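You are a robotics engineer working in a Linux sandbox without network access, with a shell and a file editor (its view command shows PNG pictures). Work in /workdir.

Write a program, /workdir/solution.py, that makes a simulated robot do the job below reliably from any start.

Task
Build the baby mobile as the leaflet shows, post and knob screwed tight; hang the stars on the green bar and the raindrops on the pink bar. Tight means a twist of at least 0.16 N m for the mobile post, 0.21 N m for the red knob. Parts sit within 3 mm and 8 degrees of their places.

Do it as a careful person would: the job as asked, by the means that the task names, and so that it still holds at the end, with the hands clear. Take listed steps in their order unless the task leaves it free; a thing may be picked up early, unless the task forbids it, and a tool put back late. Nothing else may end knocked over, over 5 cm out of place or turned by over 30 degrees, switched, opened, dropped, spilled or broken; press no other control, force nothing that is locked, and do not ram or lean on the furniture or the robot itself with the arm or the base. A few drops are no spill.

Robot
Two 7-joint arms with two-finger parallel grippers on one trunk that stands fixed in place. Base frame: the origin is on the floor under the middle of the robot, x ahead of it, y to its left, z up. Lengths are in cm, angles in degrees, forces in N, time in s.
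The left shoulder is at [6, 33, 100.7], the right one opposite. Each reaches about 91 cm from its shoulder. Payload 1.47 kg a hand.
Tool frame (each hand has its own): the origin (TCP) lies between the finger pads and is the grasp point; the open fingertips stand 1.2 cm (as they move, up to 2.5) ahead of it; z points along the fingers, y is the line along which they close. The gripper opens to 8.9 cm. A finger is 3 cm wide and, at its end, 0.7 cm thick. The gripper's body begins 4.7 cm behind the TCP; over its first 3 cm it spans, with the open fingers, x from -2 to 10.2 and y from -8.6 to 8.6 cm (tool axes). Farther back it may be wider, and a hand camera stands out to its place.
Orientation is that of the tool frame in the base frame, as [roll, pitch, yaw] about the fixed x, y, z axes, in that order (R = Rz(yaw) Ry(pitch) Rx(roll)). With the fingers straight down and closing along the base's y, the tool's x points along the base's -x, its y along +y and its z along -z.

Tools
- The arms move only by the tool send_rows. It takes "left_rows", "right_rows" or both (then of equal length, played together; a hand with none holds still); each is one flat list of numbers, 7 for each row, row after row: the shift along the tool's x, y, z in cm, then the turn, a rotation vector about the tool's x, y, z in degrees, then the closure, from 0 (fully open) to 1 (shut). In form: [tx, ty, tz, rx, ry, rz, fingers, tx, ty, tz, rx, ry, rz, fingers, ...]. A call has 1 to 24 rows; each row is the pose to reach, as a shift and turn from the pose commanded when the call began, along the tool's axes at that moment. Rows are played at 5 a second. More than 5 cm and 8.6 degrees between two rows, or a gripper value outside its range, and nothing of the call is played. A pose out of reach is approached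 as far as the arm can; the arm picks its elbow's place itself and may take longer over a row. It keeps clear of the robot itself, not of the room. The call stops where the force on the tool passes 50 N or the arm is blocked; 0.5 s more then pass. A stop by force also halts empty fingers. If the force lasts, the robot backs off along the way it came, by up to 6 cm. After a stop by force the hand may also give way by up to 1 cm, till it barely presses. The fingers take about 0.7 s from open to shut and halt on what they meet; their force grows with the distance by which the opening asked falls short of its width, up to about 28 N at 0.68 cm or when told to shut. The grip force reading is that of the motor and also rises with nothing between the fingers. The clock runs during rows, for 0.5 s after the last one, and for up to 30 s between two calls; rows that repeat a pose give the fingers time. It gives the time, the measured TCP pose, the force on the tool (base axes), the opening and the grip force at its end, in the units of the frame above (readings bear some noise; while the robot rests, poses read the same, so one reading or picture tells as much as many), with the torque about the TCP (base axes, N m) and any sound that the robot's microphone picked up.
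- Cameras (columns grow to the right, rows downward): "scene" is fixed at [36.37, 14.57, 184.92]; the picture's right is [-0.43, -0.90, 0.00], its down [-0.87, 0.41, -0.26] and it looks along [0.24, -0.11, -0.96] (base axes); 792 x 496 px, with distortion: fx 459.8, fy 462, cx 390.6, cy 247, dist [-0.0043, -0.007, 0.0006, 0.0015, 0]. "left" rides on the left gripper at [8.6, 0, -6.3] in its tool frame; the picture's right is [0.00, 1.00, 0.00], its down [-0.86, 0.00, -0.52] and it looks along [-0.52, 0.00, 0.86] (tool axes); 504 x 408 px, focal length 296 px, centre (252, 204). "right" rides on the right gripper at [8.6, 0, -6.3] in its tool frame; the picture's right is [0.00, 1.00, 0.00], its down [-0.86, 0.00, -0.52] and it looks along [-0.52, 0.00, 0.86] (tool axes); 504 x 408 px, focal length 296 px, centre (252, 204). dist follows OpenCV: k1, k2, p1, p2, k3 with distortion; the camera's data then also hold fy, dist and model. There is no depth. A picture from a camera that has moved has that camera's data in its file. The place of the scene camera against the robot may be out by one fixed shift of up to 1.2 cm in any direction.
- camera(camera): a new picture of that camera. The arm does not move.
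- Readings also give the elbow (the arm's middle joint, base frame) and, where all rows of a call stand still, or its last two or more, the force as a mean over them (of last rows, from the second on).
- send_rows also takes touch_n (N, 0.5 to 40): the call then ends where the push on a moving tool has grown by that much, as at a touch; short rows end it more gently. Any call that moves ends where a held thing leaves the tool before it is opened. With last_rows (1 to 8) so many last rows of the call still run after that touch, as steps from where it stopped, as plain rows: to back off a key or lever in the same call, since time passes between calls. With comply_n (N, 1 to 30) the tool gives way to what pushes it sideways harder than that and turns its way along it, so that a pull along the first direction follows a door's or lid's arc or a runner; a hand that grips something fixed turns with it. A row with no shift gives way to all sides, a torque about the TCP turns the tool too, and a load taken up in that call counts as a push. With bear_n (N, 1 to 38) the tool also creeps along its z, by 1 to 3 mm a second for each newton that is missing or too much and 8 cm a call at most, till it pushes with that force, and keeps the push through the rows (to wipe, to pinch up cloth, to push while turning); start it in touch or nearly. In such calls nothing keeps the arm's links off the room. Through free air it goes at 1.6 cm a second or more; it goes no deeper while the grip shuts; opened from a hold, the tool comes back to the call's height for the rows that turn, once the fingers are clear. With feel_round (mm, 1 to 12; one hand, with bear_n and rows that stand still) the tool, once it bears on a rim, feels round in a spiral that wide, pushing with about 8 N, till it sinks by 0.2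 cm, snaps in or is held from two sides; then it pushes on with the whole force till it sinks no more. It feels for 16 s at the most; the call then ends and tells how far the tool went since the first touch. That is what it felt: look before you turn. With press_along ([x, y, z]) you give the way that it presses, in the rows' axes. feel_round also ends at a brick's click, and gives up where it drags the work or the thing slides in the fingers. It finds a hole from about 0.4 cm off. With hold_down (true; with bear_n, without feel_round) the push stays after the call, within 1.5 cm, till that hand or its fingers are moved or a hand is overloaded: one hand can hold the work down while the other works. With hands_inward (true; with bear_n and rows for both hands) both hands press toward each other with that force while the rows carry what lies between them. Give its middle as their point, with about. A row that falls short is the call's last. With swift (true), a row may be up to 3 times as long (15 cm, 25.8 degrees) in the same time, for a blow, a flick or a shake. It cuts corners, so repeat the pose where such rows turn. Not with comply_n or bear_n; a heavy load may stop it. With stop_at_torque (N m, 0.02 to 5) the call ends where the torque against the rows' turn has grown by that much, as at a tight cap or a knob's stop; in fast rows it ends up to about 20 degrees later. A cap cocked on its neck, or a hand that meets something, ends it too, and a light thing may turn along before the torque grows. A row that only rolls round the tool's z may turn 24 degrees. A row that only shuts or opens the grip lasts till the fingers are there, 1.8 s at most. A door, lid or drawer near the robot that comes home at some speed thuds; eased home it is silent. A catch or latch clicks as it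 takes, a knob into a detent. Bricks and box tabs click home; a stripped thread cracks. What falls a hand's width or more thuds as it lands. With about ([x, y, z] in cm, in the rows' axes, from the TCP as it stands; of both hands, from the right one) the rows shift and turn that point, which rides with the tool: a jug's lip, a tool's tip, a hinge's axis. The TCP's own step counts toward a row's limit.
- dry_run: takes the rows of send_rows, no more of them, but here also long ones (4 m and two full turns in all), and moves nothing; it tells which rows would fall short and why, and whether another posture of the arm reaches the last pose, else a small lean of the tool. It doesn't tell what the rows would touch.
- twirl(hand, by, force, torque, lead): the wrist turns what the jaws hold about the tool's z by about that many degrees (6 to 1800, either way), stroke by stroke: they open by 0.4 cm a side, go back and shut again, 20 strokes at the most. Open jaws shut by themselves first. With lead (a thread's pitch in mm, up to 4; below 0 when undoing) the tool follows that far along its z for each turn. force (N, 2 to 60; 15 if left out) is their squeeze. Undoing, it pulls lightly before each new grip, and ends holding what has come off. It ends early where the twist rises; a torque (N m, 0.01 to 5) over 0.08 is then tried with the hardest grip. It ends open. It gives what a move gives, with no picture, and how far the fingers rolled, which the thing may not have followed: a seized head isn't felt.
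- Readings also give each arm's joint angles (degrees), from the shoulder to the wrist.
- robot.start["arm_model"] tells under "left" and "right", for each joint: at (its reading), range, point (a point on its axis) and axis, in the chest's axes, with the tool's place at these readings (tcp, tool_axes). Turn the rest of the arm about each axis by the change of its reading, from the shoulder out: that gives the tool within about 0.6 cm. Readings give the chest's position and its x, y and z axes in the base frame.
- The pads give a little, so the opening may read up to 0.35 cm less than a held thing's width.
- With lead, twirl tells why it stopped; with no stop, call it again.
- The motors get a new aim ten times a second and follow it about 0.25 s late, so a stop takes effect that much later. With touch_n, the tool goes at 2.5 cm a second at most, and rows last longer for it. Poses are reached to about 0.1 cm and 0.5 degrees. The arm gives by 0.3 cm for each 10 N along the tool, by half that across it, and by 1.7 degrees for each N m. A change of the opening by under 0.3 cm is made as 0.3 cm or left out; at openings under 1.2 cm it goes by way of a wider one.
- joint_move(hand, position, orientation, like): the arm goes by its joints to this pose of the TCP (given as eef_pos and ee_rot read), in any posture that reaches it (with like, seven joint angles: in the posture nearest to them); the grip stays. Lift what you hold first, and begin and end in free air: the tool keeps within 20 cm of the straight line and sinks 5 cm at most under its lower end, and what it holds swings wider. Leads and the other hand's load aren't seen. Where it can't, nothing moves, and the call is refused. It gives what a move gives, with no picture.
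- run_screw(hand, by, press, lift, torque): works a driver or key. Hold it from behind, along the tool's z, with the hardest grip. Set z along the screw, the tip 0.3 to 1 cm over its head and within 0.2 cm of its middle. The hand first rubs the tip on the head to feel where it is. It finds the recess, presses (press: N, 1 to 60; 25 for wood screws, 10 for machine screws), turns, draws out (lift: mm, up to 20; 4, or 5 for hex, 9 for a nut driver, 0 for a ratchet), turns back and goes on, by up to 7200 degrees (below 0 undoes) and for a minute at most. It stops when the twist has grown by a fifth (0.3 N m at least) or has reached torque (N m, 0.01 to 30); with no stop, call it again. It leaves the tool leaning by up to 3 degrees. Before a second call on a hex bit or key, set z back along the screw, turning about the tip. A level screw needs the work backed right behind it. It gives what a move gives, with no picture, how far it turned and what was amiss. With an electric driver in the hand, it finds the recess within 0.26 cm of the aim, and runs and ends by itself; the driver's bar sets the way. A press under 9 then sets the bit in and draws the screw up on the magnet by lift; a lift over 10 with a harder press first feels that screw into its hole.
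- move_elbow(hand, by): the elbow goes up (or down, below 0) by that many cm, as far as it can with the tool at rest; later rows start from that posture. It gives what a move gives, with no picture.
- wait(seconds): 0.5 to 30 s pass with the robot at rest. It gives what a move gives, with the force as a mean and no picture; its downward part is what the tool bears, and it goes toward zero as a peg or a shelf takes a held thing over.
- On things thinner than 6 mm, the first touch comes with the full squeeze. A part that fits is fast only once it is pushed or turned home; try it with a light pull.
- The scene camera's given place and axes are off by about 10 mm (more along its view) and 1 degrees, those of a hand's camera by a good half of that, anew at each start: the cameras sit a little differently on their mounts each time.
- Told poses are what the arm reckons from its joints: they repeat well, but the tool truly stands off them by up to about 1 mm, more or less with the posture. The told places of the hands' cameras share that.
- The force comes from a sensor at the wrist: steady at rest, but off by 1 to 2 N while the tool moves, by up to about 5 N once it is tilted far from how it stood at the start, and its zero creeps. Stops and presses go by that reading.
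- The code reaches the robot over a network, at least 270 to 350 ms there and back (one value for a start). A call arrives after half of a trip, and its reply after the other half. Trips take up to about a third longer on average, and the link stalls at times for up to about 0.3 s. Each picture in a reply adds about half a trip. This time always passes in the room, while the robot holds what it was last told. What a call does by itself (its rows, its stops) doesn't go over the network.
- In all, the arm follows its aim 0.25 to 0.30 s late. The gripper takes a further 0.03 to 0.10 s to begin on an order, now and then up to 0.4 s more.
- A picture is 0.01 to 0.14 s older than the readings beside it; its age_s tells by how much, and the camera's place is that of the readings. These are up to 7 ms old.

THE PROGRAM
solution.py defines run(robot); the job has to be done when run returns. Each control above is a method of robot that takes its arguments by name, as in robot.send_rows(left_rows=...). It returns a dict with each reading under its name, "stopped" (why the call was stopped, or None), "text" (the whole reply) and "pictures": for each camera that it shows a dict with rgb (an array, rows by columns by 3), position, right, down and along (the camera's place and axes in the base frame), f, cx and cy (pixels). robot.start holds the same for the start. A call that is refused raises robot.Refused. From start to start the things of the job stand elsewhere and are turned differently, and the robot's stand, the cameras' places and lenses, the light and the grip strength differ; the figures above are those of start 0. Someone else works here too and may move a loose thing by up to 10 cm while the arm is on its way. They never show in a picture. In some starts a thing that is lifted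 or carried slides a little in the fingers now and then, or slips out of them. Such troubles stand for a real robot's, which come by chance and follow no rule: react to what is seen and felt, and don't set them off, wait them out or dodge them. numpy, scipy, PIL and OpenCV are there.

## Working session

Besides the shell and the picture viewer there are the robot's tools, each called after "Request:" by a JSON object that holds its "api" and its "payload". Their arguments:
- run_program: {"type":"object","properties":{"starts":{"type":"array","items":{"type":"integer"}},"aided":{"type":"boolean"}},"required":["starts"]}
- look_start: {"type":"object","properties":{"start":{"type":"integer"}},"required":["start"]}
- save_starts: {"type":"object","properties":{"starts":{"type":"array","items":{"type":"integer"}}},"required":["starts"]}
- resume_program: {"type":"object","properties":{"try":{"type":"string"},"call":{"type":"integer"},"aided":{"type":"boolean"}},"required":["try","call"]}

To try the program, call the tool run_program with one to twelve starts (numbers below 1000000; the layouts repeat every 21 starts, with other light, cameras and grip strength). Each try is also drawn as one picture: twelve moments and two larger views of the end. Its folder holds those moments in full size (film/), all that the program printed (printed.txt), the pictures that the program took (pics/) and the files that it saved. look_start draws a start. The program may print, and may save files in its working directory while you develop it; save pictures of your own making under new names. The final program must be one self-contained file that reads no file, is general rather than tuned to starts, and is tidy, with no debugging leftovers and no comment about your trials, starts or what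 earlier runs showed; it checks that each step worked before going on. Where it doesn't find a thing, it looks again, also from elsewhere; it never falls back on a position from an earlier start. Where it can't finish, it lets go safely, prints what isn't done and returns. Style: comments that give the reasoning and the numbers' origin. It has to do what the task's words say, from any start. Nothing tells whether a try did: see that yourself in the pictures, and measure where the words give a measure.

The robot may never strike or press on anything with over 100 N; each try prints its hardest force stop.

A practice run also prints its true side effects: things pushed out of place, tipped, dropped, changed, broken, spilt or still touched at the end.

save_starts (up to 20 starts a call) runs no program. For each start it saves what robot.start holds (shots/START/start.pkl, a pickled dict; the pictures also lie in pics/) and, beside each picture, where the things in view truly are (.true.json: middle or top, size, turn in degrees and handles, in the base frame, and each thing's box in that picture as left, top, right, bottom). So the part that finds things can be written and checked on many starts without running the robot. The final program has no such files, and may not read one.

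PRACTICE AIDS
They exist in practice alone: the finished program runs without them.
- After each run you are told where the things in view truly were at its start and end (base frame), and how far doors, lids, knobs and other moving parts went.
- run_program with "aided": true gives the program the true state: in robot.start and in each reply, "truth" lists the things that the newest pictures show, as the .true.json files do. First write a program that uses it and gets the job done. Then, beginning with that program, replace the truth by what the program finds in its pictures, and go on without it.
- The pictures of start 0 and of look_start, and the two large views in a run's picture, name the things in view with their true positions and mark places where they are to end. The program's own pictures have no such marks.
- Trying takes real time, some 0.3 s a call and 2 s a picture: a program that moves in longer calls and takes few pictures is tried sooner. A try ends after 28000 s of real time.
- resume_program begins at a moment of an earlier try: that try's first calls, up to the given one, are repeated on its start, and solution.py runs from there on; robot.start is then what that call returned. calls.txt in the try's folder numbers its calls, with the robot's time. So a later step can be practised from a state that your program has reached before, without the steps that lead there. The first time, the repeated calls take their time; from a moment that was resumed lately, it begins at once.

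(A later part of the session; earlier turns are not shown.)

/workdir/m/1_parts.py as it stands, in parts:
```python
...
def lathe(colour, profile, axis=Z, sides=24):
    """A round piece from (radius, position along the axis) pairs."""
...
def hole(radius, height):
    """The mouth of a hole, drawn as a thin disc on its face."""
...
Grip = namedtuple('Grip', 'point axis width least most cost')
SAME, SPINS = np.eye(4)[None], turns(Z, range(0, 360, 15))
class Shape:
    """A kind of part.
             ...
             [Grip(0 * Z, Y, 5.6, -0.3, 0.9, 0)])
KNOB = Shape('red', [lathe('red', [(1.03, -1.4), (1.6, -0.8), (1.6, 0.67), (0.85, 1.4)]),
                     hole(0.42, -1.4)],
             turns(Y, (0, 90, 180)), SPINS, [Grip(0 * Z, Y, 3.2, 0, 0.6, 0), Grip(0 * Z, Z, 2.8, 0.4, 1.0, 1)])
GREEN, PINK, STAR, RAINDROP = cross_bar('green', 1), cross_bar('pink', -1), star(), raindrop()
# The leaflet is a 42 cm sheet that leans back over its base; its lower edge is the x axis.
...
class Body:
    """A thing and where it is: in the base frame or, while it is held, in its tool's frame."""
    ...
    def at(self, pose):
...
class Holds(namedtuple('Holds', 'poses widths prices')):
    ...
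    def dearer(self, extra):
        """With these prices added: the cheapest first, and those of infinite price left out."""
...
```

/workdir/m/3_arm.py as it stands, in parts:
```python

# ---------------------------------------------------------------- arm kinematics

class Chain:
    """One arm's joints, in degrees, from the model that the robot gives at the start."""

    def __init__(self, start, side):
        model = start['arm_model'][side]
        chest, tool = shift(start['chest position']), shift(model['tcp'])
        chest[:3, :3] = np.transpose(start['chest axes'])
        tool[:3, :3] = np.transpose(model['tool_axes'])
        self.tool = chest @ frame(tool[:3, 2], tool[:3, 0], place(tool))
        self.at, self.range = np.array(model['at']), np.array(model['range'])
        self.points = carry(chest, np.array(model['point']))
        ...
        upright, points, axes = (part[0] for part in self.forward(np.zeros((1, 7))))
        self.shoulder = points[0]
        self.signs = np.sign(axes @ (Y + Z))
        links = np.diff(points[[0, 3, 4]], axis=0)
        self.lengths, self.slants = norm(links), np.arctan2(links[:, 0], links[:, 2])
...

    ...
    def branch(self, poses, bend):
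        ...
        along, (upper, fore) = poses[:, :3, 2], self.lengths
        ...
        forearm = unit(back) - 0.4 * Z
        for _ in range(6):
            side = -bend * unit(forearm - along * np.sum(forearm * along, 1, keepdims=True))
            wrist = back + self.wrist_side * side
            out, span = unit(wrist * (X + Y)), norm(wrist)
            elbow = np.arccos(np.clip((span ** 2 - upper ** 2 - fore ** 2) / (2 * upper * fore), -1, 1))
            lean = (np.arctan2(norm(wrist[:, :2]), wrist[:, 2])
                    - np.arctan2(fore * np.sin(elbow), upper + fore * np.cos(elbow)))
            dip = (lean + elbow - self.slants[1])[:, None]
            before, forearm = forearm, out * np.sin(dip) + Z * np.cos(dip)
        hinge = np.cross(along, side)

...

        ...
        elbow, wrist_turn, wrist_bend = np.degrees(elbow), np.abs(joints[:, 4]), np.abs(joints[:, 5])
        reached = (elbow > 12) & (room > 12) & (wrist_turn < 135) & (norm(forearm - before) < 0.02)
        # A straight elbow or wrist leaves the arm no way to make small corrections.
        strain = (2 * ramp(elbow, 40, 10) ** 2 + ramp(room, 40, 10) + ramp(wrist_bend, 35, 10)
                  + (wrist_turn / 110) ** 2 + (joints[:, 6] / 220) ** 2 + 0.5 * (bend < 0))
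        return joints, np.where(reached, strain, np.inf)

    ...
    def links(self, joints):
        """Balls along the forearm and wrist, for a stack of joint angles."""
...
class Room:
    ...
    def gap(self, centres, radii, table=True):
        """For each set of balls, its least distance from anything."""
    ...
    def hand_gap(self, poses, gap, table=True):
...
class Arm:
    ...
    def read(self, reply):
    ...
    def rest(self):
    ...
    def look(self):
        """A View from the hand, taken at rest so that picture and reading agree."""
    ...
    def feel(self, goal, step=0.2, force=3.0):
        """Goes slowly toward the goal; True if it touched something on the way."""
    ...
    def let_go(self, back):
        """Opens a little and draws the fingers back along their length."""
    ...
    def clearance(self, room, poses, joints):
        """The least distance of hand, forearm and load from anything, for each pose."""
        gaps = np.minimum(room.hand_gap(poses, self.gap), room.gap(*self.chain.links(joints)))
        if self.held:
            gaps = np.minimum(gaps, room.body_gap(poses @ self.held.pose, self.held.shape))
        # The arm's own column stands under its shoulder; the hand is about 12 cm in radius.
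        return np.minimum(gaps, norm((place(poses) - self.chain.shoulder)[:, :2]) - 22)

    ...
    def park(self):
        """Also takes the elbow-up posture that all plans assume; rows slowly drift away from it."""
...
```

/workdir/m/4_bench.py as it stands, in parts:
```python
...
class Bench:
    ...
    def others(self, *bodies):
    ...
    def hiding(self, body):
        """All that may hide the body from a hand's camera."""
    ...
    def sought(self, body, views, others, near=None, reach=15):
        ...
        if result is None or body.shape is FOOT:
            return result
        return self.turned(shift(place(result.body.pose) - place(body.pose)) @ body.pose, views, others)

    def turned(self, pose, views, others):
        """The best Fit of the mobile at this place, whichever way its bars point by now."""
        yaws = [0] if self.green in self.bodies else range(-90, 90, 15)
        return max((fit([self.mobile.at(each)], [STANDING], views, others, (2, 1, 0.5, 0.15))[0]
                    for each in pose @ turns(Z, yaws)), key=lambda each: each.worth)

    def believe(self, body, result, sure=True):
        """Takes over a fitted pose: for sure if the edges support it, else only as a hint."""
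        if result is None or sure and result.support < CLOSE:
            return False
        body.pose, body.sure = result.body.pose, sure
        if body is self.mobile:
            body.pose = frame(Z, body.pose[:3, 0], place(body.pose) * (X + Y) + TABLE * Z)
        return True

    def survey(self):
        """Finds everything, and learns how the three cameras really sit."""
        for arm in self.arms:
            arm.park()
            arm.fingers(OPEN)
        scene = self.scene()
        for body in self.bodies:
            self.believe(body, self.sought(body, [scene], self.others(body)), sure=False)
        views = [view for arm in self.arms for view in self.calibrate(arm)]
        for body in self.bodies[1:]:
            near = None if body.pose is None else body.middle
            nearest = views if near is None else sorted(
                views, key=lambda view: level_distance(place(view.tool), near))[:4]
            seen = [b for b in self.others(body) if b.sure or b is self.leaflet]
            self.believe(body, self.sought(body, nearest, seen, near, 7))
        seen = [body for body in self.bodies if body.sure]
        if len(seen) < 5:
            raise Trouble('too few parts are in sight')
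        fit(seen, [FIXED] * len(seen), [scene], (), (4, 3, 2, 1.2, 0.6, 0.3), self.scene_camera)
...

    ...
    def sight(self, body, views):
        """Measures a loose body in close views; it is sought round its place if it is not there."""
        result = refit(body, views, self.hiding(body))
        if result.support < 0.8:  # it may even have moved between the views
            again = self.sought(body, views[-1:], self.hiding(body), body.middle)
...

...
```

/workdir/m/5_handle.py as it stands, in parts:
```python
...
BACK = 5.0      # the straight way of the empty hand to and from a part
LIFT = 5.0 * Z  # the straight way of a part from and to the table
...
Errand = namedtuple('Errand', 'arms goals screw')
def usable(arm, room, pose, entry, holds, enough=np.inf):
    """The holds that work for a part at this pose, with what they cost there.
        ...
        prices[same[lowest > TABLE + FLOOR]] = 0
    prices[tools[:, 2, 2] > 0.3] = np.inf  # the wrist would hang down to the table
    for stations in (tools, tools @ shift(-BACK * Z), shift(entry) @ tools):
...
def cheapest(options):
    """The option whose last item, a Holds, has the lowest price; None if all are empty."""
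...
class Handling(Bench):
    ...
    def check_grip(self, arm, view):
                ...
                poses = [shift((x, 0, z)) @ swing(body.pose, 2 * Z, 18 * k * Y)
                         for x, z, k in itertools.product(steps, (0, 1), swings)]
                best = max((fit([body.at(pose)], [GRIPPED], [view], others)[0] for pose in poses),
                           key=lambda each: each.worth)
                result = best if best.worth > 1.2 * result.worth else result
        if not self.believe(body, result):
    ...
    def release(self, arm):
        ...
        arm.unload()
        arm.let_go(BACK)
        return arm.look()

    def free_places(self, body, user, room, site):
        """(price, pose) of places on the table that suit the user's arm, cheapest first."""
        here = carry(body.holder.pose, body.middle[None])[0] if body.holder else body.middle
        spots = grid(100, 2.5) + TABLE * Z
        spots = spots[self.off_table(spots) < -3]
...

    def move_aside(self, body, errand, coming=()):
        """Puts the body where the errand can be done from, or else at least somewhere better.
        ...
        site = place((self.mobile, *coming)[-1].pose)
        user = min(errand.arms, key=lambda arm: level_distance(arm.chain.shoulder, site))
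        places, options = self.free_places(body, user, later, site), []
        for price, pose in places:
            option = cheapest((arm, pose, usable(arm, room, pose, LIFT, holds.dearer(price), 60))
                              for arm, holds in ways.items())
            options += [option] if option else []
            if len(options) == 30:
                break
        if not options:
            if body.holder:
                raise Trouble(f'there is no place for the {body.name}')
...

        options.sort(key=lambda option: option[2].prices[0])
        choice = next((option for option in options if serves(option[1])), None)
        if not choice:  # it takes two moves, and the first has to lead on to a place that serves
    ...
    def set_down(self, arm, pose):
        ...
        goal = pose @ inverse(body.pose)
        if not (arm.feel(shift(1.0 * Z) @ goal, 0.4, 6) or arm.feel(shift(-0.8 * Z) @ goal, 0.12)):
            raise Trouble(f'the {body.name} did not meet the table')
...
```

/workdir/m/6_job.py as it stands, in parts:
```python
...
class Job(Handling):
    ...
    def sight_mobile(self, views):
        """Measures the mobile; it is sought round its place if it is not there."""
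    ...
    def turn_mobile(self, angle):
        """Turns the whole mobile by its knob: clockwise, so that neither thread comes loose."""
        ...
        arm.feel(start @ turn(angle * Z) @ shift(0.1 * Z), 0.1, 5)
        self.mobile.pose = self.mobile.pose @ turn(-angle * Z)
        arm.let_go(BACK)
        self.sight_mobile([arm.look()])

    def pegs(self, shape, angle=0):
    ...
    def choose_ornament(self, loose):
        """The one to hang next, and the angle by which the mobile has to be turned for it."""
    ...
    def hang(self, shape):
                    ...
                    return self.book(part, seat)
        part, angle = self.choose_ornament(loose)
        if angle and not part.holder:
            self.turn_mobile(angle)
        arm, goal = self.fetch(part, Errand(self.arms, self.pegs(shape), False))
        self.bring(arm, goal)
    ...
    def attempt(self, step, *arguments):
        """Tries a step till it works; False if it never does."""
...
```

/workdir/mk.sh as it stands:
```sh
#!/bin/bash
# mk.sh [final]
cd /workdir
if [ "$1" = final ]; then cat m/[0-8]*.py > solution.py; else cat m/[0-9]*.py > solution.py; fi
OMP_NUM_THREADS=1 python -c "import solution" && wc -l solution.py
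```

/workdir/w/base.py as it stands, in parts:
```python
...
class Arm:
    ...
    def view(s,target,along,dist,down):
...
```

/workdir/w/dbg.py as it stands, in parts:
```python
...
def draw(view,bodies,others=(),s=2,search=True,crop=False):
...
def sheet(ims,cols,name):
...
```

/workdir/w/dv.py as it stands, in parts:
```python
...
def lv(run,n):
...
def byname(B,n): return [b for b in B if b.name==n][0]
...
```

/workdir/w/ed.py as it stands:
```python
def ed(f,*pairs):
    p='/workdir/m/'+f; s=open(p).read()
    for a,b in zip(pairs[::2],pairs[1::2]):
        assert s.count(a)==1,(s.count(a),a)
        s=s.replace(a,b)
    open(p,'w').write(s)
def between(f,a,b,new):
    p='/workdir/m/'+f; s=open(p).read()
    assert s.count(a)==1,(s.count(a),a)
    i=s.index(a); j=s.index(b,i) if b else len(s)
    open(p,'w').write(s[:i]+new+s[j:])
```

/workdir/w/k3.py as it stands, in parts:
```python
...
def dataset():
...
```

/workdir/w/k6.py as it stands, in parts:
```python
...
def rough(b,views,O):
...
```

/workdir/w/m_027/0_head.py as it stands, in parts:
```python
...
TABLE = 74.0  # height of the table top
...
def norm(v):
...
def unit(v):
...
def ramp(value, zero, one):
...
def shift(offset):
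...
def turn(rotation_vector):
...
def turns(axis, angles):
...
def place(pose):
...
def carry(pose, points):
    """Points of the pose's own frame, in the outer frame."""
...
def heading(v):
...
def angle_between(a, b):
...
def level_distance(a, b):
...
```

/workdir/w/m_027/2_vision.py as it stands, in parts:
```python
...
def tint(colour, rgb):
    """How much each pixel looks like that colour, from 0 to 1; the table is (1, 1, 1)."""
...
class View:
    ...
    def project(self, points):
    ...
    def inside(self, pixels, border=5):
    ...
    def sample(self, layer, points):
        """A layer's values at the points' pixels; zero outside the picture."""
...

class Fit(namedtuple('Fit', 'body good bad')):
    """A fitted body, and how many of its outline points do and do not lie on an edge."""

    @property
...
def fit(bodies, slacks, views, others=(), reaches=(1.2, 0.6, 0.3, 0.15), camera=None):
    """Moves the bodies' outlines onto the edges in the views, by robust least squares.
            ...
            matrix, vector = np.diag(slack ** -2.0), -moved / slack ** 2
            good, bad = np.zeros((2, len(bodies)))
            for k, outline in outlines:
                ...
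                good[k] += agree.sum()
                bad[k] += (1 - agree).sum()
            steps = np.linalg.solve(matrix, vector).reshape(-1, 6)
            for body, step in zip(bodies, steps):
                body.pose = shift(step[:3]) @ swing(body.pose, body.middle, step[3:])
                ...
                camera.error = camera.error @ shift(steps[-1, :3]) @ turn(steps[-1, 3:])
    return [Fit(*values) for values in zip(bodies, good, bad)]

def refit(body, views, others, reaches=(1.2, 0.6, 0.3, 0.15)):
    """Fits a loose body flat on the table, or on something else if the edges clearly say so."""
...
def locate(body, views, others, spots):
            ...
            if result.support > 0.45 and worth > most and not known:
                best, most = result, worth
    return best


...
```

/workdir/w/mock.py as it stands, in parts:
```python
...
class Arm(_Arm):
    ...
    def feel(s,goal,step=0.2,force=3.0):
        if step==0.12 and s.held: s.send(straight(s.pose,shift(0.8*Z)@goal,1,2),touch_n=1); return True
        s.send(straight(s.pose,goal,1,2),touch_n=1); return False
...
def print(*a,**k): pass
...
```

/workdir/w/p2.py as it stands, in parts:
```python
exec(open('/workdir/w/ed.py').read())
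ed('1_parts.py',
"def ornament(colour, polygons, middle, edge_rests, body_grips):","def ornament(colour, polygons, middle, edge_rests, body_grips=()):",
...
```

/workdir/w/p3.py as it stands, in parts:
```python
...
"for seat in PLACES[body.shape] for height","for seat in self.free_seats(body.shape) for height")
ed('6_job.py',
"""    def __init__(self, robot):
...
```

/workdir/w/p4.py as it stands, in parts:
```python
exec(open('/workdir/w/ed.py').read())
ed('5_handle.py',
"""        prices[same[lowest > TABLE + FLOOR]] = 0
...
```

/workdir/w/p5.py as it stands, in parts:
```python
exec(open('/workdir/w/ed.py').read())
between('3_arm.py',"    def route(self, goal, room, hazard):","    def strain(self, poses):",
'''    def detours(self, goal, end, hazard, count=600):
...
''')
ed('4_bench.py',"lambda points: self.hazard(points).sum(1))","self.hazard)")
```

```bash
cd /workdir; W=200 w/L 028_start100 715 760 | grep -v "send {bear"; W=220 w/L 028_start87 340 380; W=200 w/L 028_start94 640 700| grep -v "send {bear"; cat > w/o2.py <<'E'
exec(open('/workdir/w/dv.py').read())
ims=[]
run='028_start100'
ns=sorted(int(x.split('_')[-1][:-4]) for x in glob.glob(f'/workdir/runs/{run}/view_*.pkl'))
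for n in [x for x in ns if x<=736][-2:]:
    v,B=lv(run,n); b=byname(B,'foot')
    ims.append(draw(v,[b],[x for x in B if x is not b],s=2))
sheet(ims,2,'/workdir/w/a.jpg')
E
OMP_NUM_THREADS=1 python w/o2.py
```

```text
[720] mobile [60.51 3.8 74.07] [0. 0. -81.4] err [0.01 -0. 0.02] ty 26.0 tt 0
[729] grip left True 3.17/3.2 22.2 [60.48 3.77 101.44] [-179.9 -0.2 16.8] F [0.3 1. 0.1]
[732] send {touch_n: 5} stopped in row 6 (left hand): the force on the too [60.55 3.78 102.07] [-179.8 -0.1 -73.3] F [0.5 0.5 0.8] T [-0.09 0.05 0.03] 
[736] foot 0.78 n 393 [60.56 3.88 74.03] [0.1 -0.1 -135.4] err [-0.04 0.18 -0.02] ty -23.0 tt 0
[736] TROUBLE the mobile is not where it was < sight_mobile < turn_mobile < hang
[737] === STEP 11 hang 
[737] choose raindrop [59.25 -26.98 74.72] 30
[737] slow choose_ornament 9
[737] turn_mobile 30.00
[747] mobile [60.56 3.79 74.02] [0. 0. -134.3] err [-0.04 0.09 -0.03] ty -23.0 tt 0
[756] grip left True 3.17/3.2 21.9 [60.58 3.76 101.27] [-179.9 0. -13.6] F [0.8 0.3 0.1]
[759] send {touch_n: 5} stopped in row 6 (left hand): the force on the too [60.57 3.8 101.82] [180. -0.2 -43.1] F [0.1 0.4 -0.4] T [0.01 0.1 0.02] 
[341] grip left True 5.52/5.6 28.4 [84.68 26.03 77.01] [-179.8 -30.4 -28.8] F [-0.6 0.2 -0.4]
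[346] drum 0.83 n 114 [-0.03 -0.02 1.81] [-163.5 -25.5 -33.5] held err [0. 0.07 -0.05] ty 71.0 tt 0
[346] in hand [0.02 0. 1.72] [-163.7 -26. -33.8] first [-0. -0. 1.76] [-163.8 -26. -33.8] err [-0. 0.05 0.04] ty 71.0 tt 0
[346] fetched left goal tool [55.65 -1.53 96.38] [180. -30.4 -4.1] in hand [0.02 0. 1.72] [-163.7 -26. -33.8]
[346] bring left 
[352] drum 0.82 n 99 [-0.21 0.03 1.87] [-159.9 -30.7 -35.6] held err [-0.22 -0.09 -0.22] ty 96.0 tt 0
[352] in hand [-0.19 0.03 1.84] [-159.7 -30.7 -35.6] first [-0. -0. 1.76] [-163.8 -26. -33.8] err [-0.21 -0.09 -0.18] ty 96.0 tt 0
[352] mobile [56.75 -1.57 74.] [0. 0. -5.] err [-0.05 -0.07 -0.05] ty 178.0 tt 0
[352] lower left drum 
[356] send {touch_n: 2.5} stopped in row 17 (left hand): the force on the to [55.9 -1.37 102.11] [179.8 -36.3 -5.] F [-0.2 0.2 0.2] T [0. -0.05 0.] h=5.62
[361] send {touch_n: 2.5} stopped in row 12 (left hand): the force on the to [55.7 -1.38 100.79] [-179.8 -36.4 -4.8] F [-1.4 -0.6 0.] T [-0.03 0. -0.02] h=4.30
[363] send {touch_n: 2.5} stopped in row 4 (left hand): the force on the too [55.74 -1.41 100.79] [179.5 -36. -5.1] F [-1.4 -0.2 -0.7] T [0. -0.06 -0.02] h=4.29
[365] send {touch_n: 2.5} stopped in row 4 (left hand): the force on the too [55.85 -1.45 100.83] [180. -36.2 -5.] F [-2.5 0.2 -0.6] T [0.01 0. -0.01] h=4.33
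[367] send {touch_n: 2.5} stopped in row 4 (left hand): the force on the too [55.7 -1.41 100.8] [179.8 -36.8 -4.8] F [-1.2 -0.5 -0.7] T [0.04 -0.06 0.02] h=4.31
[369] send {touch_n: 2.5} stopped in row 4 (left hand): the force on the too [55.78 -1.42 100.81] [179.7 -35.9 -4.7] F [-2.4 -0.4 -1.1] T [-0.02 -0.03 -0.02] h=4.31
[371] send {touch_n: 2.5} stopped in row 4 (left hand): the force on the too [55.73 -1.38 100.79] [180. -36.4 -5.1] F [-1.9 0. -0.5] T [0. -0.03 0.] h=4.30
[373] send {touch_n: 2.5} stopped in row 4 (left hand): the force on the too [55.77 -1.43 100.78] [179.8 -36.1 -4.7] F [-2.2 -0.5 -0.8] T [0.03 -0.04 0.01] h=4.28
[375] send {touch_n: 2.5} stopped in row 4 (left hand): the force on the too [55.81 -1.38 100.79] [179.7 -36.1 -5.1] F [-2.8 -0.2 -0.3] T [0.04 -0.02 0.02] h=4.29
[377] send {touch_n: 2.5} stopped in row 4 (left hand): the force on the too [55.77 -1.41 100.78] [179.7 -36.6 -4.7] F [-2.3 -0.3 -0.9] T [0.01 -0.01 0.] h=4.29
[378] TROUBLE the drum catches on the post < lower < stack
[379] === STEP 5 stack drum
[379] move_aside drum 
[379] set_down left 
[640] grip left True 3.18/3.2 27.9 [56.29 33.32 101.36] [-179.8 -0.3 75.5] F [0.8 -0.7 0.]
[643] send {touch_n: 5} stopped in row 6 (left hand): the force on the too [56.33 33.24 101.76] [-179.9 -0.1 -75.] F [3. -2.4 -0.8] T [0.07 0.01 -0.03] 
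[647] mobile [56.81 32.92 74.01] [0. 0. -167.4] err [0.01 0.12 -0.04] ty 57.0 tt 0
[647] move_aside star 
[647] take left star 
[653] star 0.78 n 172 [61.44 19.78 74.76] [0. -0.2 41.3] err [-0.03 0.12 -0.05] ty -49.0 tt 90
[659] grip left True 3.55/3.6 28.1 [61.13 19.41 77.16] [180. -30. 41.4] F [0.9 -0.7 -0.1]
[662] set_down left 
[662] no route [48.44 55.87 82.21] [180. -29.8 -60.]
[662] slow route 24
[662] TROUBLE the left arm has no free way < travel < go < set_down < move_aside < fetch < hang
[663] === STEP 10 hang 
[663] choose star [-2.83 -0. 1.15] 0
[665] star 0.68 n 105 [-1.12 -0. 2.53] [179.6 -32.9 1.] held err [-0.05 0.03 -0.27] ty -49.0 tt 90
[665] in hand [-0.79 0. 2.32] [180. -29.8 0.] first [-0.96 -0.01 2.36] [179.3 -30.4 0.7] err [0.1 0.12 -0.04] ty -49.0 tt 90
[665] move_aside star 
[665] set_down left 
[669] star 0.79 n 123 [-1.04 -0.01 2.45] [179.6 -32. 0.3] held err [0.02 -0.02 -0.25] ty 29.0 tt 90
[669] in hand [-0.79 0. 2.32] [180. -29.8 0.] first [-0.96 -0.01 2.36] [179.3 -30.4 0.7] err [-0.04 0.12 -0.09] ty 29.0 tt 90
[671] send {touch_n: 3.0} stopped in row 12 (left hand): the force on the to [54.09 66.55 77.15] [-180. -29.8 120.1] F [1. -1. -0.1] T [0.19 0.13 0.01] h=-21.74
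[675] star 0.79 n 171 [53.89 66.92 74.73] [-0. -0.2 119.4] err [-0.06 0.06 -0.08] ty 29.0 tt 90
[675] take left star 
[678] star 0.88 n 117 [53.88 66.89 74.76] [-0. -0.4 119.2] err [-0.07 0.03 -0.05] ty 29.0 tt 90
[681] star 0.93 n 211 [53.9 66.84 74.75] [-0.1 -0.5 119.1] err [-0.05 -0.02 -0.07] ty 29.0 tt 90
[687] grip left True 3.44/3.6 28.2 [53.81 67.33 77.21] [-180. 29.5 104.3] F [0.9 -0.8 -0.2]
[692] star 0.90 n 69 [0.68 -0.02 2.42] [171.5 28.7 -17.] held err [-0.05 -0.15 -0.07] ty 29.0 tt 90
[692] in hand [0.77 -0. 2.39] [171.5 28.9 -17.2] first [0.73 -0.02 2.37] [171.6 28.7 -17.] err [-0.04 -0.05 -0.1] ty 29.0 tt 90
[692] fetched left goal tool [43.45 29.81 97.71] [-151.8 -56.7 -11.6] in hand [0.77 -0. 2.39] [171.5 28.9 -17.2]
[692] bring left 
```

View /workdir/w/a.jpg

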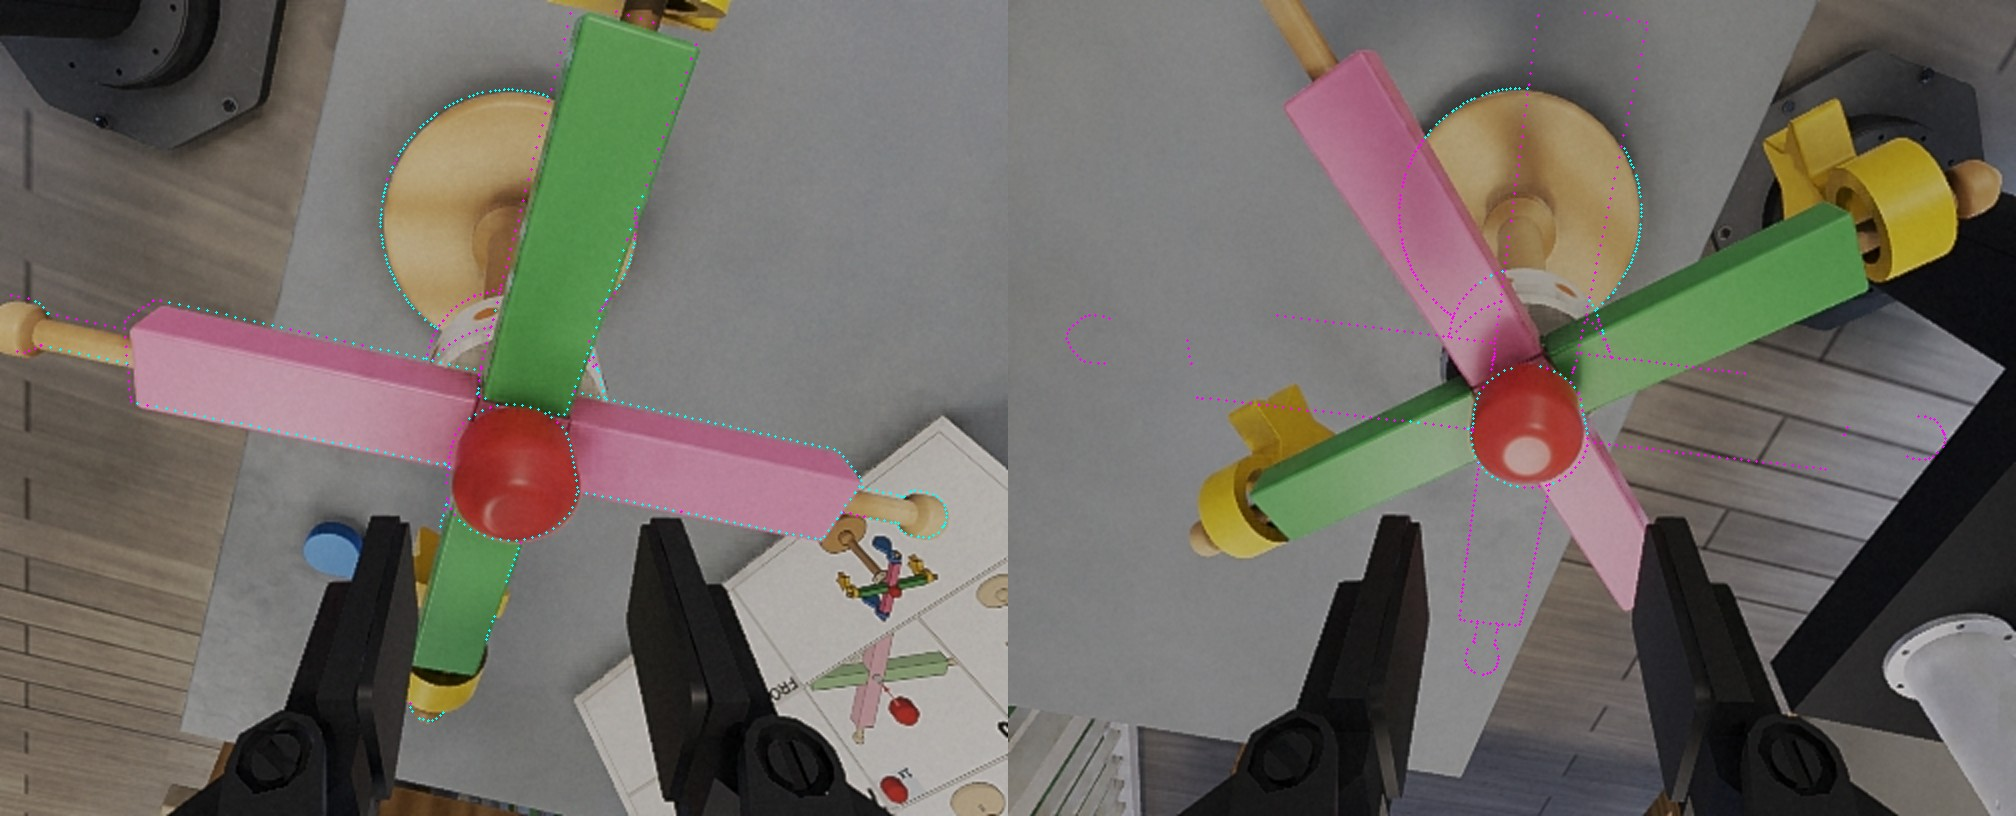

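```bash
cd /workdir; tail -22 runs/028_start101/log.txt | cut -c1-220; W=200 w/L 028_start93 575 700 | grep -v "send {bear\|mobile \[" | head -60
```

```text
[2197 3533s] take left knob 
[2201 3538s]   believe knob True sup 0.91 n 53 [62.9  32.46 75.42] [ -0.   -0.  -32.6]  err [-0.1   0.06  0.01] tyaw -60.0 ttilt 180
[2204 3542s]   believe knob True sup 0.96 n 112 [62.87 32.47 75.46] [ -0.1   0.  -32.5]  err [-0.13  0.07  0.05] tyaw -60.0 ttilt 180
[2210 3551s]   grip left True 3.13/3.2 28.5 [62.91 32.44 77.55] [179.8  -0.4 -17.6] F [-1.4  0.8 -1. ]
[2215 3556s]   believe knob True sup 0.86 n 44 [-0.02 -0.01  1.91] [179.5  -1.7  15. ] held err [-0.23  0.08  0.29] tyaw -61.0 ttilt 180
[2215 3556s]   in hand [-0.06 -0.    2.09] [179.9  -0.4  15. ] first [ 0.13 -0.01  1.81] [179.7  -1.3  15. ] err [-0.26  0.09  0.1 ] tyaw -61.0 ttilt 180
[2215 3556s]   fetched left goal tool [ 61.76   5.65 101.49] [180.   -0.4 -13.5] in hand [-0.06 -0.    2.09] [179.9  -0.4  15. ]
[2215 3556s] bring left 
[2221 3566s]   believe knob False sup 0.43 n 23 [-2.44 -0.01  1.32] [179.   -3.5  15. ] held err [-0.75 -2.52 -2.  ] tyaw 29.0 ttilt 180
[2221 3566s]   in hand [-0.06 -0.    2.09] [179.9  -0.4  15. ] first [ 0.13 -0.01  1.81] [179.7  -1.3  15. ] err [-0.07 -0.23 -2.76] tyaw 29.0 ttilt 180
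[2221 3566s] TROUBLE the knob sits oddly in the fingers < bring < start_thread < screw
Trying again, since the knob sits oddly in the fingers.
[2221 3566s] withdraw left
[2222 3570s]    TEXT send_rows ['left hand out of reach, approached as far as the arm can: row 4 (row 4: the arm is stretched; short by 0.5 cm and 0.0 degrees)']
[2222 3570s] withdraw right
[2222 3570s] give_up 
[2222 3570s] move_aside knob 
[2222 3570s] set_down left 
[2225 3579s]   believe knob False sup 0.45 n 25 [-2.48 -0.03  1.16] [179.1  -2.8  15.1] held err [-2.51  0.71 -2.03] tyaw -60.0 ttilt 180
[2225 3579s]   in hand [-0.06 -0.    2.09] [179.9  -0.4  15. ] first [ 0.13 -0.01  1.81] [179.7  -1.3  15. ] err [-0.17  0.07 -2.94] tyaw -60.0 ttilt 180
Not done: screwing the knob tight, hanging the first star, hanging the second star, hanging the first raindrop, hanging the second raindrop, the last check.
[2227 3588s] END cpu 173
[578] star 0.89 n 165 [78.1 -24.77 74.81] [-0.1 -0.2 -36.5] err [0.01 -0.07 -0.] ty -127.0 tt 90
[581] star 0.88 n 340 [78.07 -24.76 74.81] [-0.2 -0.6 -36.7] err [-0.02 -0.05 -0.02] ty -127.0 tt 90
[587] grip right True 3.56/3.6 20.7 [77.59 -24.39 77.16] [179.9 -15.6 -37.] F [-0.5 0.5 0.8]
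[592] star 0.83 n 110 [-0.35 -0.02 2.7] [-179.7 -18.5 0.] held err [-0.22 0.02 -0.25] ty -127.0 tt 90
[592] in hand [-0.24 -0. 2.67] [-179.4 -18.8 0.1] first [-0.15 -0.01 2.47] [179.7 -14.7 -0.] err [-0.15 -0.04 -0.18] ty -127.0 tt 90
[592] move_aside star 
[592] TROUBLE there is no place for the star < move_aside < fetch < hang
[593] === STEP 9 hang 
[593] choose star [-2.47 -0. 1.91] 72.06710650203854
[595] star 0.84 n 112 [-0.36 -0.02 2.72] [-179.8 -18.7 0.2] held err [-0.15 0.12 -0.26] ty -127.0 tt 90
[595] in hand [-0.26 -0.01 2.69] [-179.5 -19. 0.2] first [-0.15 -0.01 2.47] [179.7 -14.7 -0.] err [-0.09 0.05 -0.19] ty -127.0 tt 90
[595] move_aside star 
[595] TROUBLE there is no place for the star < move_aside < fetch < hang
[596] === STEP 9 hang 
[596] find foot
[606] foot 0.93 n 867 [60.62 4.84 73.98] [-0. 0. 106.7] err [-0.08 0.04 -0.07] ty 142.0 tt 0
[606] choose star [-2.49 -0.01 1.92] 72.03217392853742
[608] star 0.74 n 100 [-0.19 -0.02 2.56] [-180. -14.5 0.6] held err [-0.06 0.11 -0.15] ty -128.0 tt 105
[608] in hand [-0.05 0. 2.43] [180. -15. 0.] first [-0.15 -0.01 2.47] [179.7 -14.7 -0.] err [0.02 -0.01 0.] ty -128.0 tt 105
[608] fetched right goal tool [64.55 -8.2 96.62] [0. -75. -73.3] in hand [-0.05 0. 2.43] [180. -15. 0.]
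[608] bring right 
[617] star 0.59 n 78 [-0.29 -0.04 2.71] [-179.6 -15.9 -0.3] held err [-0.15 0.22 -0.16] ty 17.0 tt 0
[617] in hand [-0.05 0. 2.43] [180. -15. 0.] first [-0.15 -0.01 2.47] [179.7 -14.7 -0.] err [-0.04 -0.05 -0.] ty 17.0 tt 0
[617] slow check_grip 10
[630] misfit star [-0.26 0.04 -0.41] [0.8 0.1 -1.7] err [0.12 -0.1 0.13] ty 17.0 tt 2
[636] misfit star [-0.08 0.03 -0.11] [-1.6 -0.5 -1.1] err [0.12 -0.1 0.13] ty 17.0 tt 2
[636] === STEP 10 hang 
[636] find star
[648] star 0.86 n 303 [60.75 -10.59 74.88] [-0.1 -0.3 23.4] err [0.09 -0.02 0.07] ty -67.0 tt 90
[648] choose star [58.59 -11.52 74.87] 180
[648] turn_mobile 180.00
[669] grip left True 3.19/3.2 20.7 [60.62 4.7 101.28] [179.6 0.2 62.9] F [0.6 0. -0.6]
[676] take right star 
[681] star 0.93 n 187 [60.63 -10.59 74.77] [-0. -0.5 23.6] err [-0.03 -0.04 -0.05] ty -67.0 tt 90
[687] grip right True 3.56/3.6 21.2 [60.04 -10.84 77.1] [180. -15.3 23.3] F [0. 0.5 0.5]
[692] star 0.86 n 112 [-0.23 -0.03 2.64] [-179. -18.3 -0.5] held err [-0.18 -0.08 -0.22] ty -66.0 tt 90
[692] in hand [-0.17 -0.01 2.63] [-179.2 -18.5 -0.3] first [-0.06 -0.02 2.44] [-179.8 -14.6 -0.2] err [-0.12 -0.07 -0.18] ty -66.0 tt 90
[692] move_aside star 
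[692] TROUBLE there is no place for the star < move_aside < fetch < hang
[693] === STEP 10 hang 
[693] choose star [-2.4 0. 1.88] 70.75329673842364
[695] star 0.85 n 114 [-0.27 -0.03 2.67] [-179.3 -18.6 -0.4] held err [-0.18 -0.08 -0.24] ty -66.0 tt 90
[695] in hand [-0.2 -0. 2.66] [-179.5 -18.9 -0.2] first [-0.06 -0.02 2.44] [-179.8 -14.6 -0.2] err [-0.12 -0.07 -0.2] ty -66.0 tt 90
[695] move_aside star 
[695] TROUBLE there is no place for the star < move_aside < fetch < hang
[696] === STEP 10 hang 
[696] find foot
```

```bash
cd /workdir; cp -r m w/m_028; cat > /tmp/e.py <<'E'
exec(open('/workdir/w/ed.py').read())
ed('1_parts.py',
"""KNOB = Shape('red', [lathe('red', [(1.03, -1.4), (1.6, -0.8), (1.6, 0.67), (0.85, 1.4)]),
                     hole(0.42, -1.4)],
             turns(Y, (0, 90, 180)), SPINS, [Grip(0 * Z, Y, 3.2, 0, 0.6, 0), Grip(0 * Z, Z, 2.8, 0.4, 1.0, 1)])
""",
"""# The knob also lies still on either of its two bevels.
KNOB = Shape('red', [lathe('red', [(1.06, -1.4), (1.6, -0.82), (1.6, 0.68), (0.89, 1.4)]),
                     hole(0.42, -1.4)],
             turns(Y, (0, 90, 180, 47, 134)), SPINS,
             [Grip(0 * Z, Y, 3.2, 0, 0.6, 0), Grip(0 * Z, Z, 2.8, 0.4, 1.0, 1)])
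""")
ed('2_vision.py',
'''class Fit(namedtuple('Fit', 'body good bad')):
    """A fitted body, and how many of its outline points do and do not lie on an edge."""
''',
'''class Fit(namedtuple('Fit', 'body good bad rough')):
    """A fitted body, and how many of its outline points do and do not lie on an edge.

    rough: the mean square of their distances from the edges, each cut off at 1.4 mm.
    """
''',
"good, bad = np.zeros((2, len(bodies)))","good, bad, rough = np.zeros((3, len(bodies)))",
"""                bad[k] += (1 - agree).sum()
""","""                bad[k] += (1 - agree).sum()
                rough[k] += np.minimum((offset / scale) ** 2, 0.02).sum()
""",
"zip(bodies, good, bad)]","zip(bodies, good, bad, (rough + 0.02) / (good + bad + 1))]",
'''    return result


# ---------------------------------------------------------------- finding things
''','''    return result


def hole_shown(view, poses):
    """For poses of the knob: above 0 if the view shows its hole there, below 0 if it fails to.

    The hole is 70 to 90 % darker than the face round it; shading alone makes 20 % at the most.
    """
    ring = SPINS[::3, :3, 0]
    points = carry(poses, np.vstack([0.25 * ring, 0.85 * ring]) - 1.4 * Z)
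    facing = np.sum(unit(place(poses) - place(view.pose)) * poses[:, :3, 2], 1)
    red = view.sample(view.rgb[..., 0], points)
    dark = 1 - red[:, :8].min(1) / (np.median(red[:, 8:], 1) + 1e-3)
    in_sight = view.sample(tint('red', view.rgb), points[:, 8:]).mean(1) ** 2
    return ramp(facing, 0.2, 0.5) * in_sight * (dark - 0.35)


def way_up(result, before, views, others):
    """Settles on which side a fitted knob lies, given its pose before; other Fits pass as they are.

    It is nearly a ball. So its hole narrows the choice, and then the least rough outline wins.
    """
    if result is None or result.body.shape is not KNOB:
        return result
    knob, axis = result.body, Z if before is None else before[:3, 2]
    poses = np.vstack([(SPINS if abs(rest[2, 2]) < 0.9 else SAME) @ rest for rest in KNOB.rests])
    poses = shift(knob.middle * (X + Y) + (TABLE + knob.height * (knob.height > 1)) * Z) @ poses
    shown = sum(hole_shown(view, poses) for view in views)
    fits = [fit([knob.at(pose)], [(1, 1, 0.3, 0.7, 0.7, 15)], views, others, (0.4, 0.2))[0]
            for pose in poses[shown > shown.max() - 0.1]]
    best = min(fits, key=lambda each: each.rough * (0.8 if each.body.pose[:3, 2] @ axis > 0.94 else 1))
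    return refit(best.body, views, others, (0.3, 0.15))


# ---------------------------------------------------------------- finding things
''',
"""                best, most = result, worth
    return best
""","""                best, most = result, worth
    return way_up(best, body.pose, views, others)
""")
ed('4_bench.py',
"""        result = refit(body, views, self.hiding(body))
""","""        result = way_up(refit(body, views, self.hiding(body)), body.pose, views, self.hiding(body))
""")
ed('3_arm.py',
"""        self.shoulder = points[0]
""","""        self.shoulder = points[0]
        self.neighbour = carry(chest, np.array(model['point']) * (1, -1, 1))[0]  # the other shoulder
""",
"""        reached = (elbow > 12) & (room > 12) & (wrist_turn < 135) & (norm(forearm - before) < 0.02)
""","""        apart = level_distance(wrist + self.shoulder, self.neighbour) - APART
        reached = ((elbow > 12) & (room > 12) & (wrist_turn < 135) & (apart > 3)
                   & (norm(forearm - before) < 0.02))
""",
"""+ (joints[:, 6] / 220) ** 2 + 0.5 * (bend < 0))""","""+ (joints[:, 6] / 220) ** 2 + 0.5 * (bend < 0)
                  + ramp(apart, 12, 3))""",
"""arm kinematics

""","""arm kinematics

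APART = 19  # the robot lets a wrist come about 18 cm near the other arm's column


""",
"""        gaps = np.minimum(room.hand_gap(poses, self.gap), room.gap(*self.chain.links(joints)))
""","""        links, radii = self.chain.links(joints)
        gaps = np.min([room.hand_gap(poses, self.gap), room.gap(links, radii),
                       level_distance(links, self.chain.neighbour).min(1) - APART], 0)
""",
"""np.minimum(gaps, norm((place(poses) - self.chain.shoulder)[:, :2]) - 22)""","""np.minimum(gaps, level_distance(place(poses), self.chain.shoulder) - 22)""")
ed('5_handle.py',
"prices[tools[:, 2, 2] > 0.3] = np.inf","prices[tools[:, 2, 2] > 0.42] = np.inf",
"""                         for x, z, k in itertools.product(steps, (0, 1), swings)]
""","""                         for x, z, k in itertools.product(steps, (0, 1), swings)]
                if body.shape in (STAR, RAINDROP):  # the ring can also roll between the pads
                    poses += [*body.pose @ turns(Z, range(-36, 37, 6))]
""",
"""        user = min(errand.arms, key=lambda arm: level_distance(arm.chain.shoulder, site))
        places, options = self.free_places(body, user, later, site), []
        for price, pose in places:
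            option = cheapest((arm, pose, usable(arm, room, pose, LIFT, holds.dearer(price), 60))
                              for arm, holds in ways.items())
            options += [option] if option else []
            if len(options) == 30:
                break
        if not options:
""","""        user = min(errand.arms, key=lambda arm: level_distance(arm.chain.shoulder, site))
        places = self.free_places(body, user, later, site)
        options = self.ways_to_put(ways, room, places)
        if body.holder and not options:
            # Anywhere will do; if the part has slid, the fingertips may meet the table before it.
            anywhere = self.free_places(body, body.holder, later, site)
            options = self.ways_to_put(ways, room, anywhere) or self.ways_to_put(ways, room, anywhere, 1.2)
        if not options:
""",
"""        options.sort(key=lambda option: option[2].prices[0])
""","",
'''    def move_aside(self, body, errand, coming=()):''',
'''    def ways_to_put(self, ways, room, places, over=0):
        """(arm, pose, holds) for the first 30 places that one of the ways reaches, cheapest first."""
        options = (cheapest((arm, pose, usable(arm, room, shift(over * Z) @ pose, LIFT, holds.dearer(price), 60))
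                            for arm, holds in ways.items()) for price, pose in places)
        return sorted(itertools.islice(filter(None, options), 30), key=lambda option: option[2].prices[0])

    def move_aside(self, body, errand, coming=()):''',
"arm.feel(shift(-0.8 * Z) @ goal, 0.12)","arm.feel(shift(-2.5 * Z) @ goal, 0.12)")
ed('6_job.py',
"""        self.mobile.pose = self.mobile.pose @ turn(-angle * Z)
        arm.let_go(BACK)
        self.sight_mobile([arm.look()])
""","""        arm.let_go(BACK)
        # The pads may have slipped, so it has turned by anything up to that angle.
        views = [arm.look()]
        self.believe(self.mobile, self.turned(self.mobile.pose @ turn(-angle / 2 * Z), views,
                                              self.others(self.mobile)))
        self.sight_mobile(views)
""",
"""        part, angle = self.choose_ornament(loose)
        if angle and not part.holder:
            self.turn_mobile(angle)
""","""        for _ in range(6):
            part, angle = self.choose_ornament(loose)
            if not angle:
                break
            if part.holder:
                self.move_aside(part, Errand([part.holder], [], False))
            else:  # after a larger turn, the two ends of a bar could not be told apart
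                self.turn_mobile(min(angle, 120))
""",
"""        for arm in self.arms:
            with contextlib.suppress(Trouble, self.robot.Refused):
                if arm.held:
                    self.move_aside(arm.held, Errand([arm], [], False))
                self.park(arm)
""","""        def clear():
            for arm in self.arms:
                if arm.held:
                    self.move_aside(arm.held, Errand([arm], [], False))
            for arm in self.arms:
                self.park(arm)

        self.attempt(clear)
""")
E
python /tmp/e.py; sed -i 's/,100,0)/,100,0,0)/g; s/shift(0.8\*Z)@goal/shift(2.5*Z)@goal/' w/mock.py; ./mk.sh; cat > w/k7.py <<'E'
exec(open('/workdir/w/k3.py').read())
prev=None;bad=0;N=0
for run,n,pose,ty,tt in dataset()[int(sys.argv[1])*125:][:125]:
    if run=='028_start101' and n>700: continue
    try: v,B=lv(run,n); k=byname(B,'knob')
    except Exception as e: continue
    if not v.inside(v.project(place(pose)[None]))[0]: continue
    O=[x for x in B if x is not k and not x.holder]
    views=[prev[2],v] if prev and prev[0]==run and n-prev[1]<5 else [v]; prev=(run,n,v)
    b=Body('knob',KNOB,shift(place(pose)))
    r0=refit(b,views,O)
    if r0.support<0.45: continue
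    t=time.time(); r=way_up(r0,None,views,O); a=angle_between(r.body.pose[:3,2],Z); N+=1
    if tt or abs(a-tt)>10: print(run,n,len(views),f'd{norm(place(pose)-place(v.pose)):.0f} true {tt} got {a:.0f} hd {heading(r.body.pose[:3,2]):.0f} sup {r.support:.2f} z {r.body.pose[2,3]:.2f} t{time.time()-t:.1f}',flush=True)
print(N)
E
for i in 0 1; do OMP_NUM_THREADS=1 python w/k7.py $i > w/k4_$i.txt 2>&1 & done; wait; cat w/k4_*.txt
```

```text
2353 solution.py
022_start1 46 1 d51 true 0 got 134 hd -74 sup 0.58 z 75.62 t0.7
022_start3 50 1 d51 true 0 got 90 hd -16 sup 0.87 z 75.60 t0.7
022_start3 465 1 d27 true 90 got 47 hd 135 sup 0.90 z 75.72 t0.8
022_start3 471 1 d17 true 90 got 90 hd 66 sup 0.92 z 75.61 t0.8
022_start3 490 1 d27 true 133 got 47 hd 89 sup 0.91 z 75.72 t0.6
022_start3 495 1 d24 true 133 got 134 hd 135 sup 0.93 z 75.61 t0.1
022_start3 500 1 d25 true 133 got 134 hd 138 sup 0.91 z 75.61 t0.1
022_start3 503 2 d16 true 133 got 134 hd 137 sup 0.95 z 75.59 t0.1
022_start3 521 1 d16 true 133 got 134 hd 150 sup 0.87 z 75.60 t0.1
022_start3 526 1 d17 true 133 got 134 hd 149 sup 0.82 z 75.56 t0.0
022_start3 545 1 d18 true 180 got 180 hd 112 sup 0.87 z 75.40 t0.0
022_start3 550 1 d25 true 180 got 180 hd -170 sup 0.93 z 75.39 t0.0
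022_start3 554 2 d17 true 180 got 180 hd -155 sup 0.53 z 75.39 t0.1
022_start3 561 1 d16 true 180 got 180 hd 153 sup 0.81 z 75.40 t0.0
022_start3 579 1 d15 true 90 got 90 hd 121 sup 0.92 z 75.57 t0.5
022_start3 584 1 d24 true 90 got 0 hd -1 sup 0.92 z 75.40 t0.4
022_start3 587 2 d16 true 90 got 90 hd -60 sup 0.96 z 75.61 t0.7
023_start46 49 1 d46 true 0 got 47 hd -132 sup 0.88 z 75.73 t0.6
023_start46 189 1 d47 true 0 got 90 hd 178 sup 0.88 z 75.60 t0.6
023_start46 193 2 d24 true 0 got 47 hd 93 sup 0.92 z 75.31 t1.0
023_start47 49 1 d56 true 0 got 90 hd 158 sup 0.71 z 75.59 t0.5
023_start48 49 1 d37 true 0 got 90 hd -176 sup 0.86 z 75.59 t0.5
023_start53 49 1 d51 true 0 got 90 hd 148 sup 0.87 z 75.59 t0.7
027_start63 49 1 d43 true 0 got 47 hd -119 sup 0.87 z 75.73 t0.7
027_start67 50 1 d45 true 0 got 47 hd -136 sup 0.87 z 75.73 t0.5
027_start81 52 1 d51 true 0 got 47 hd -124 sup 0.87 z 75.72 t0.7
027_start82 51 1 d51 true 0 got 47 hd -132 sup 0.87 z 75.72 t0.8
125
028_start101 428 1 d47 true 180 got 180 hd 151 sup 0.88 z 75.40 t0.0
028_start101 433 1 d25 true 180 got 180 hd -116 sup 0.93 z 75.42 t0.0
028_start101 437 2 d17 true 180 got 180 hd -126 sup 0.95 z 75.44 t0.1
028_start101 455 1 d16 true 180 got 180 hd -104 sup 0.93 z 75.38 t0.0
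028_start101 459 2 d24 true 180 got 180 hd -107 sup 0.96 z 75.37 t0.1
028_start101 462 2 d16 true 180 got 180 hd -151 sup 0.97 z 75.41 t0.1
028_start101 681 1 d16 true 180 got 180 hd 179 sup 0.94 z 75.37 t0.0
028_start101 684 2 d24 true 180 got 180 hd -167 sup 0.97 z 75.39 t0.1
028_start101 687 2 d16 true 180 got 180 hd -165 sup 0.97 z 75.39 t0.1
028_start85 51 1 d54 true 0 got 90 hd -17 sup 0.85 z 75.59 t0.7
028_start90 51 1 d37 true 0 got 47 hd -86 sup 0.89 z 75.73 t0.7
028_start92 49 1 d46 true 0 got 47 hd -107 sup 0.87 z 75.72 t0.7
028_start93 51 1 d46 true 0 got 47 hd -136 sup 0.77 z 75.73 t0.4
028_start97 50 1 d49 true 0 got 47 hd -135 sup 0.88 z 75.72 t0.7
028_start99 51 1 d37 true 0 got 90 hd 14 sup 0.87 z 75.60 t0.6
60
```

```bash
cd /workdir; cat > /tmp/e.py <<'E'
exec(open('/workdir/w/ed.py').read())
ed('2_vision.py',
"""    fits = [fit([knob.at(pose)], [(1, 1, 0.3, 0.7, 0.7, 15)], views, others, (0.4, 0.2))[0]
            for pose in poses[shown > shown.max() - 0.1]]
    best = min(fits, key=lambda each: each.rough * (0.8 if each.body.pose[:3, 2] @ axis > 0.94 else 1))
""","""    # The outlines differ by 1 mm, which is under a pixel from more than 30 cm away.
    near = [view for view in views if norm(place(view.pose) - knob.middle) < 30]
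    fits = [fit([knob.at(pose)], [(1, 1, 0.3, 0.7, 0.7, 15)], near or views, others, (0.4, 0.2))[0]
            for pose in poses[shown > shown.max() - 0.1]]
    habit = 0.8 if near else 0.1
    best = min(fits, key=lambda each: each.rough * (habit if each.body.pose[:3, 2] @ axis > 0.94 else 1))
""")
E
python /tmp/e.py; ./mk.sh; for i in 0 1; do OMP_NUM_THREADS=1 python w/k7.py $i > w/k4_$i.txt 2>&1 & done; wait; cat w/k4_*.txt | grep -v "true 180 got 180"; cat w/exp.py; w/C 028_start101 | head -12
```

```text
2356 solution.py
022_start3 465 1 d27 true 90 got 47 hd 135 sup 0.90 z 75.72 t0.7
022_start3 471 1 d17 true 90 got 90 hd 66 sup 0.92 z 75.61 t0.7
022_start3 490 1 d27 true 133 got 47 hd 89 sup 0.91 z 75.72 t0.6
022_start3 495 1 d24 true 133 got 134 hd 135 sup 0.93 z 75.61 t0.1
022_start3 500 1 d25 true 133 got 134 hd 138 sup 0.91 z 75.61 t0.1
022_start3 503 2 d16 true 133 got 134 hd 137 sup 0.95 z 75.59 t0.1
022_start3 521 1 d16 true 133 got 134 hd 150 sup 0.87 z 75.60 t0.1
022_start3 526 1 d17 true 133 got 134 hd 149 sup 0.82 z 75.56 t0.0
022_start3 579 1 d15 true 90 got 90 hd 121 sup 0.92 z 75.57 t0.5
022_start3 584 1 d24 true 90 got 0 hd -1 sup 0.92 z 75.40 t0.5
022_start3 587 2 d16 true 90 got 90 hd -60 sup 0.96 z 75.61 t0.8
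125
60
part=job.pink; seat=PLACES[PINK][0]; entry=(MEETS[PINK]+1.5)*Z
job.locate_both(part)
arm,goal=job.fetch(part,Errand([job.builder],[Goal(seat@s,entry,0) for s in turns(Z,(0,180))],False))
seat=goal.seat
for trial in range(7):
    job.bring(arm,goal); n=_S['n']
    try: job.lower(arm,part,seat); ok=True
    except Trouble as e: ok=e
    print('TRIAL',trial,ok,_S['n']-n)
    arm.line(job.over_seat(part,seat,3.5),0.5)
0 0 survey t 0 []
51 1 find_rest t 101 [('50', '101.2', 'wait'), ('51', '101.6', 'camera')]
51 2 place_foot t 101 [('50', '101.2', 'wait'), ('51', '101.6', 'camera')]
51 3 make_room t 101 [('50', '101.2', 'wait'), ('51', '101.6', 'camera')]
51 4 screw post 0.16 t 101 [('50', '101.2', 'wait'), ('51', '101.6', 'camera')]
255 5 stack drum t 474 [('254', '474.5', 'wait'), ('255', '474.9', 'camera')]
289 6 stack green bar t 538 [('287', '537.1', 'send_rows'), ('288', '538.5', 'wait'), ('289', '538.9', 'camera')]
322 7 stack pink bar t 593 [('321', '593.4', 'wait'), ('322', '593.8', 'camera')]
370 8 screw knob 0.21 t 678 [('369', '678.4', 'wait'), ('370', '678.8', 'camera')]
417 8 screw knob 0.21 t 758 [('417', '757.5', 'send_rows')]
661 8 screw knob 0.21 t 1129 [('661', '1129.4', 'send_rows')]
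885 8 screw knob 0.21 t 1484 [('885', '1483.5', 'send_rows')]
```

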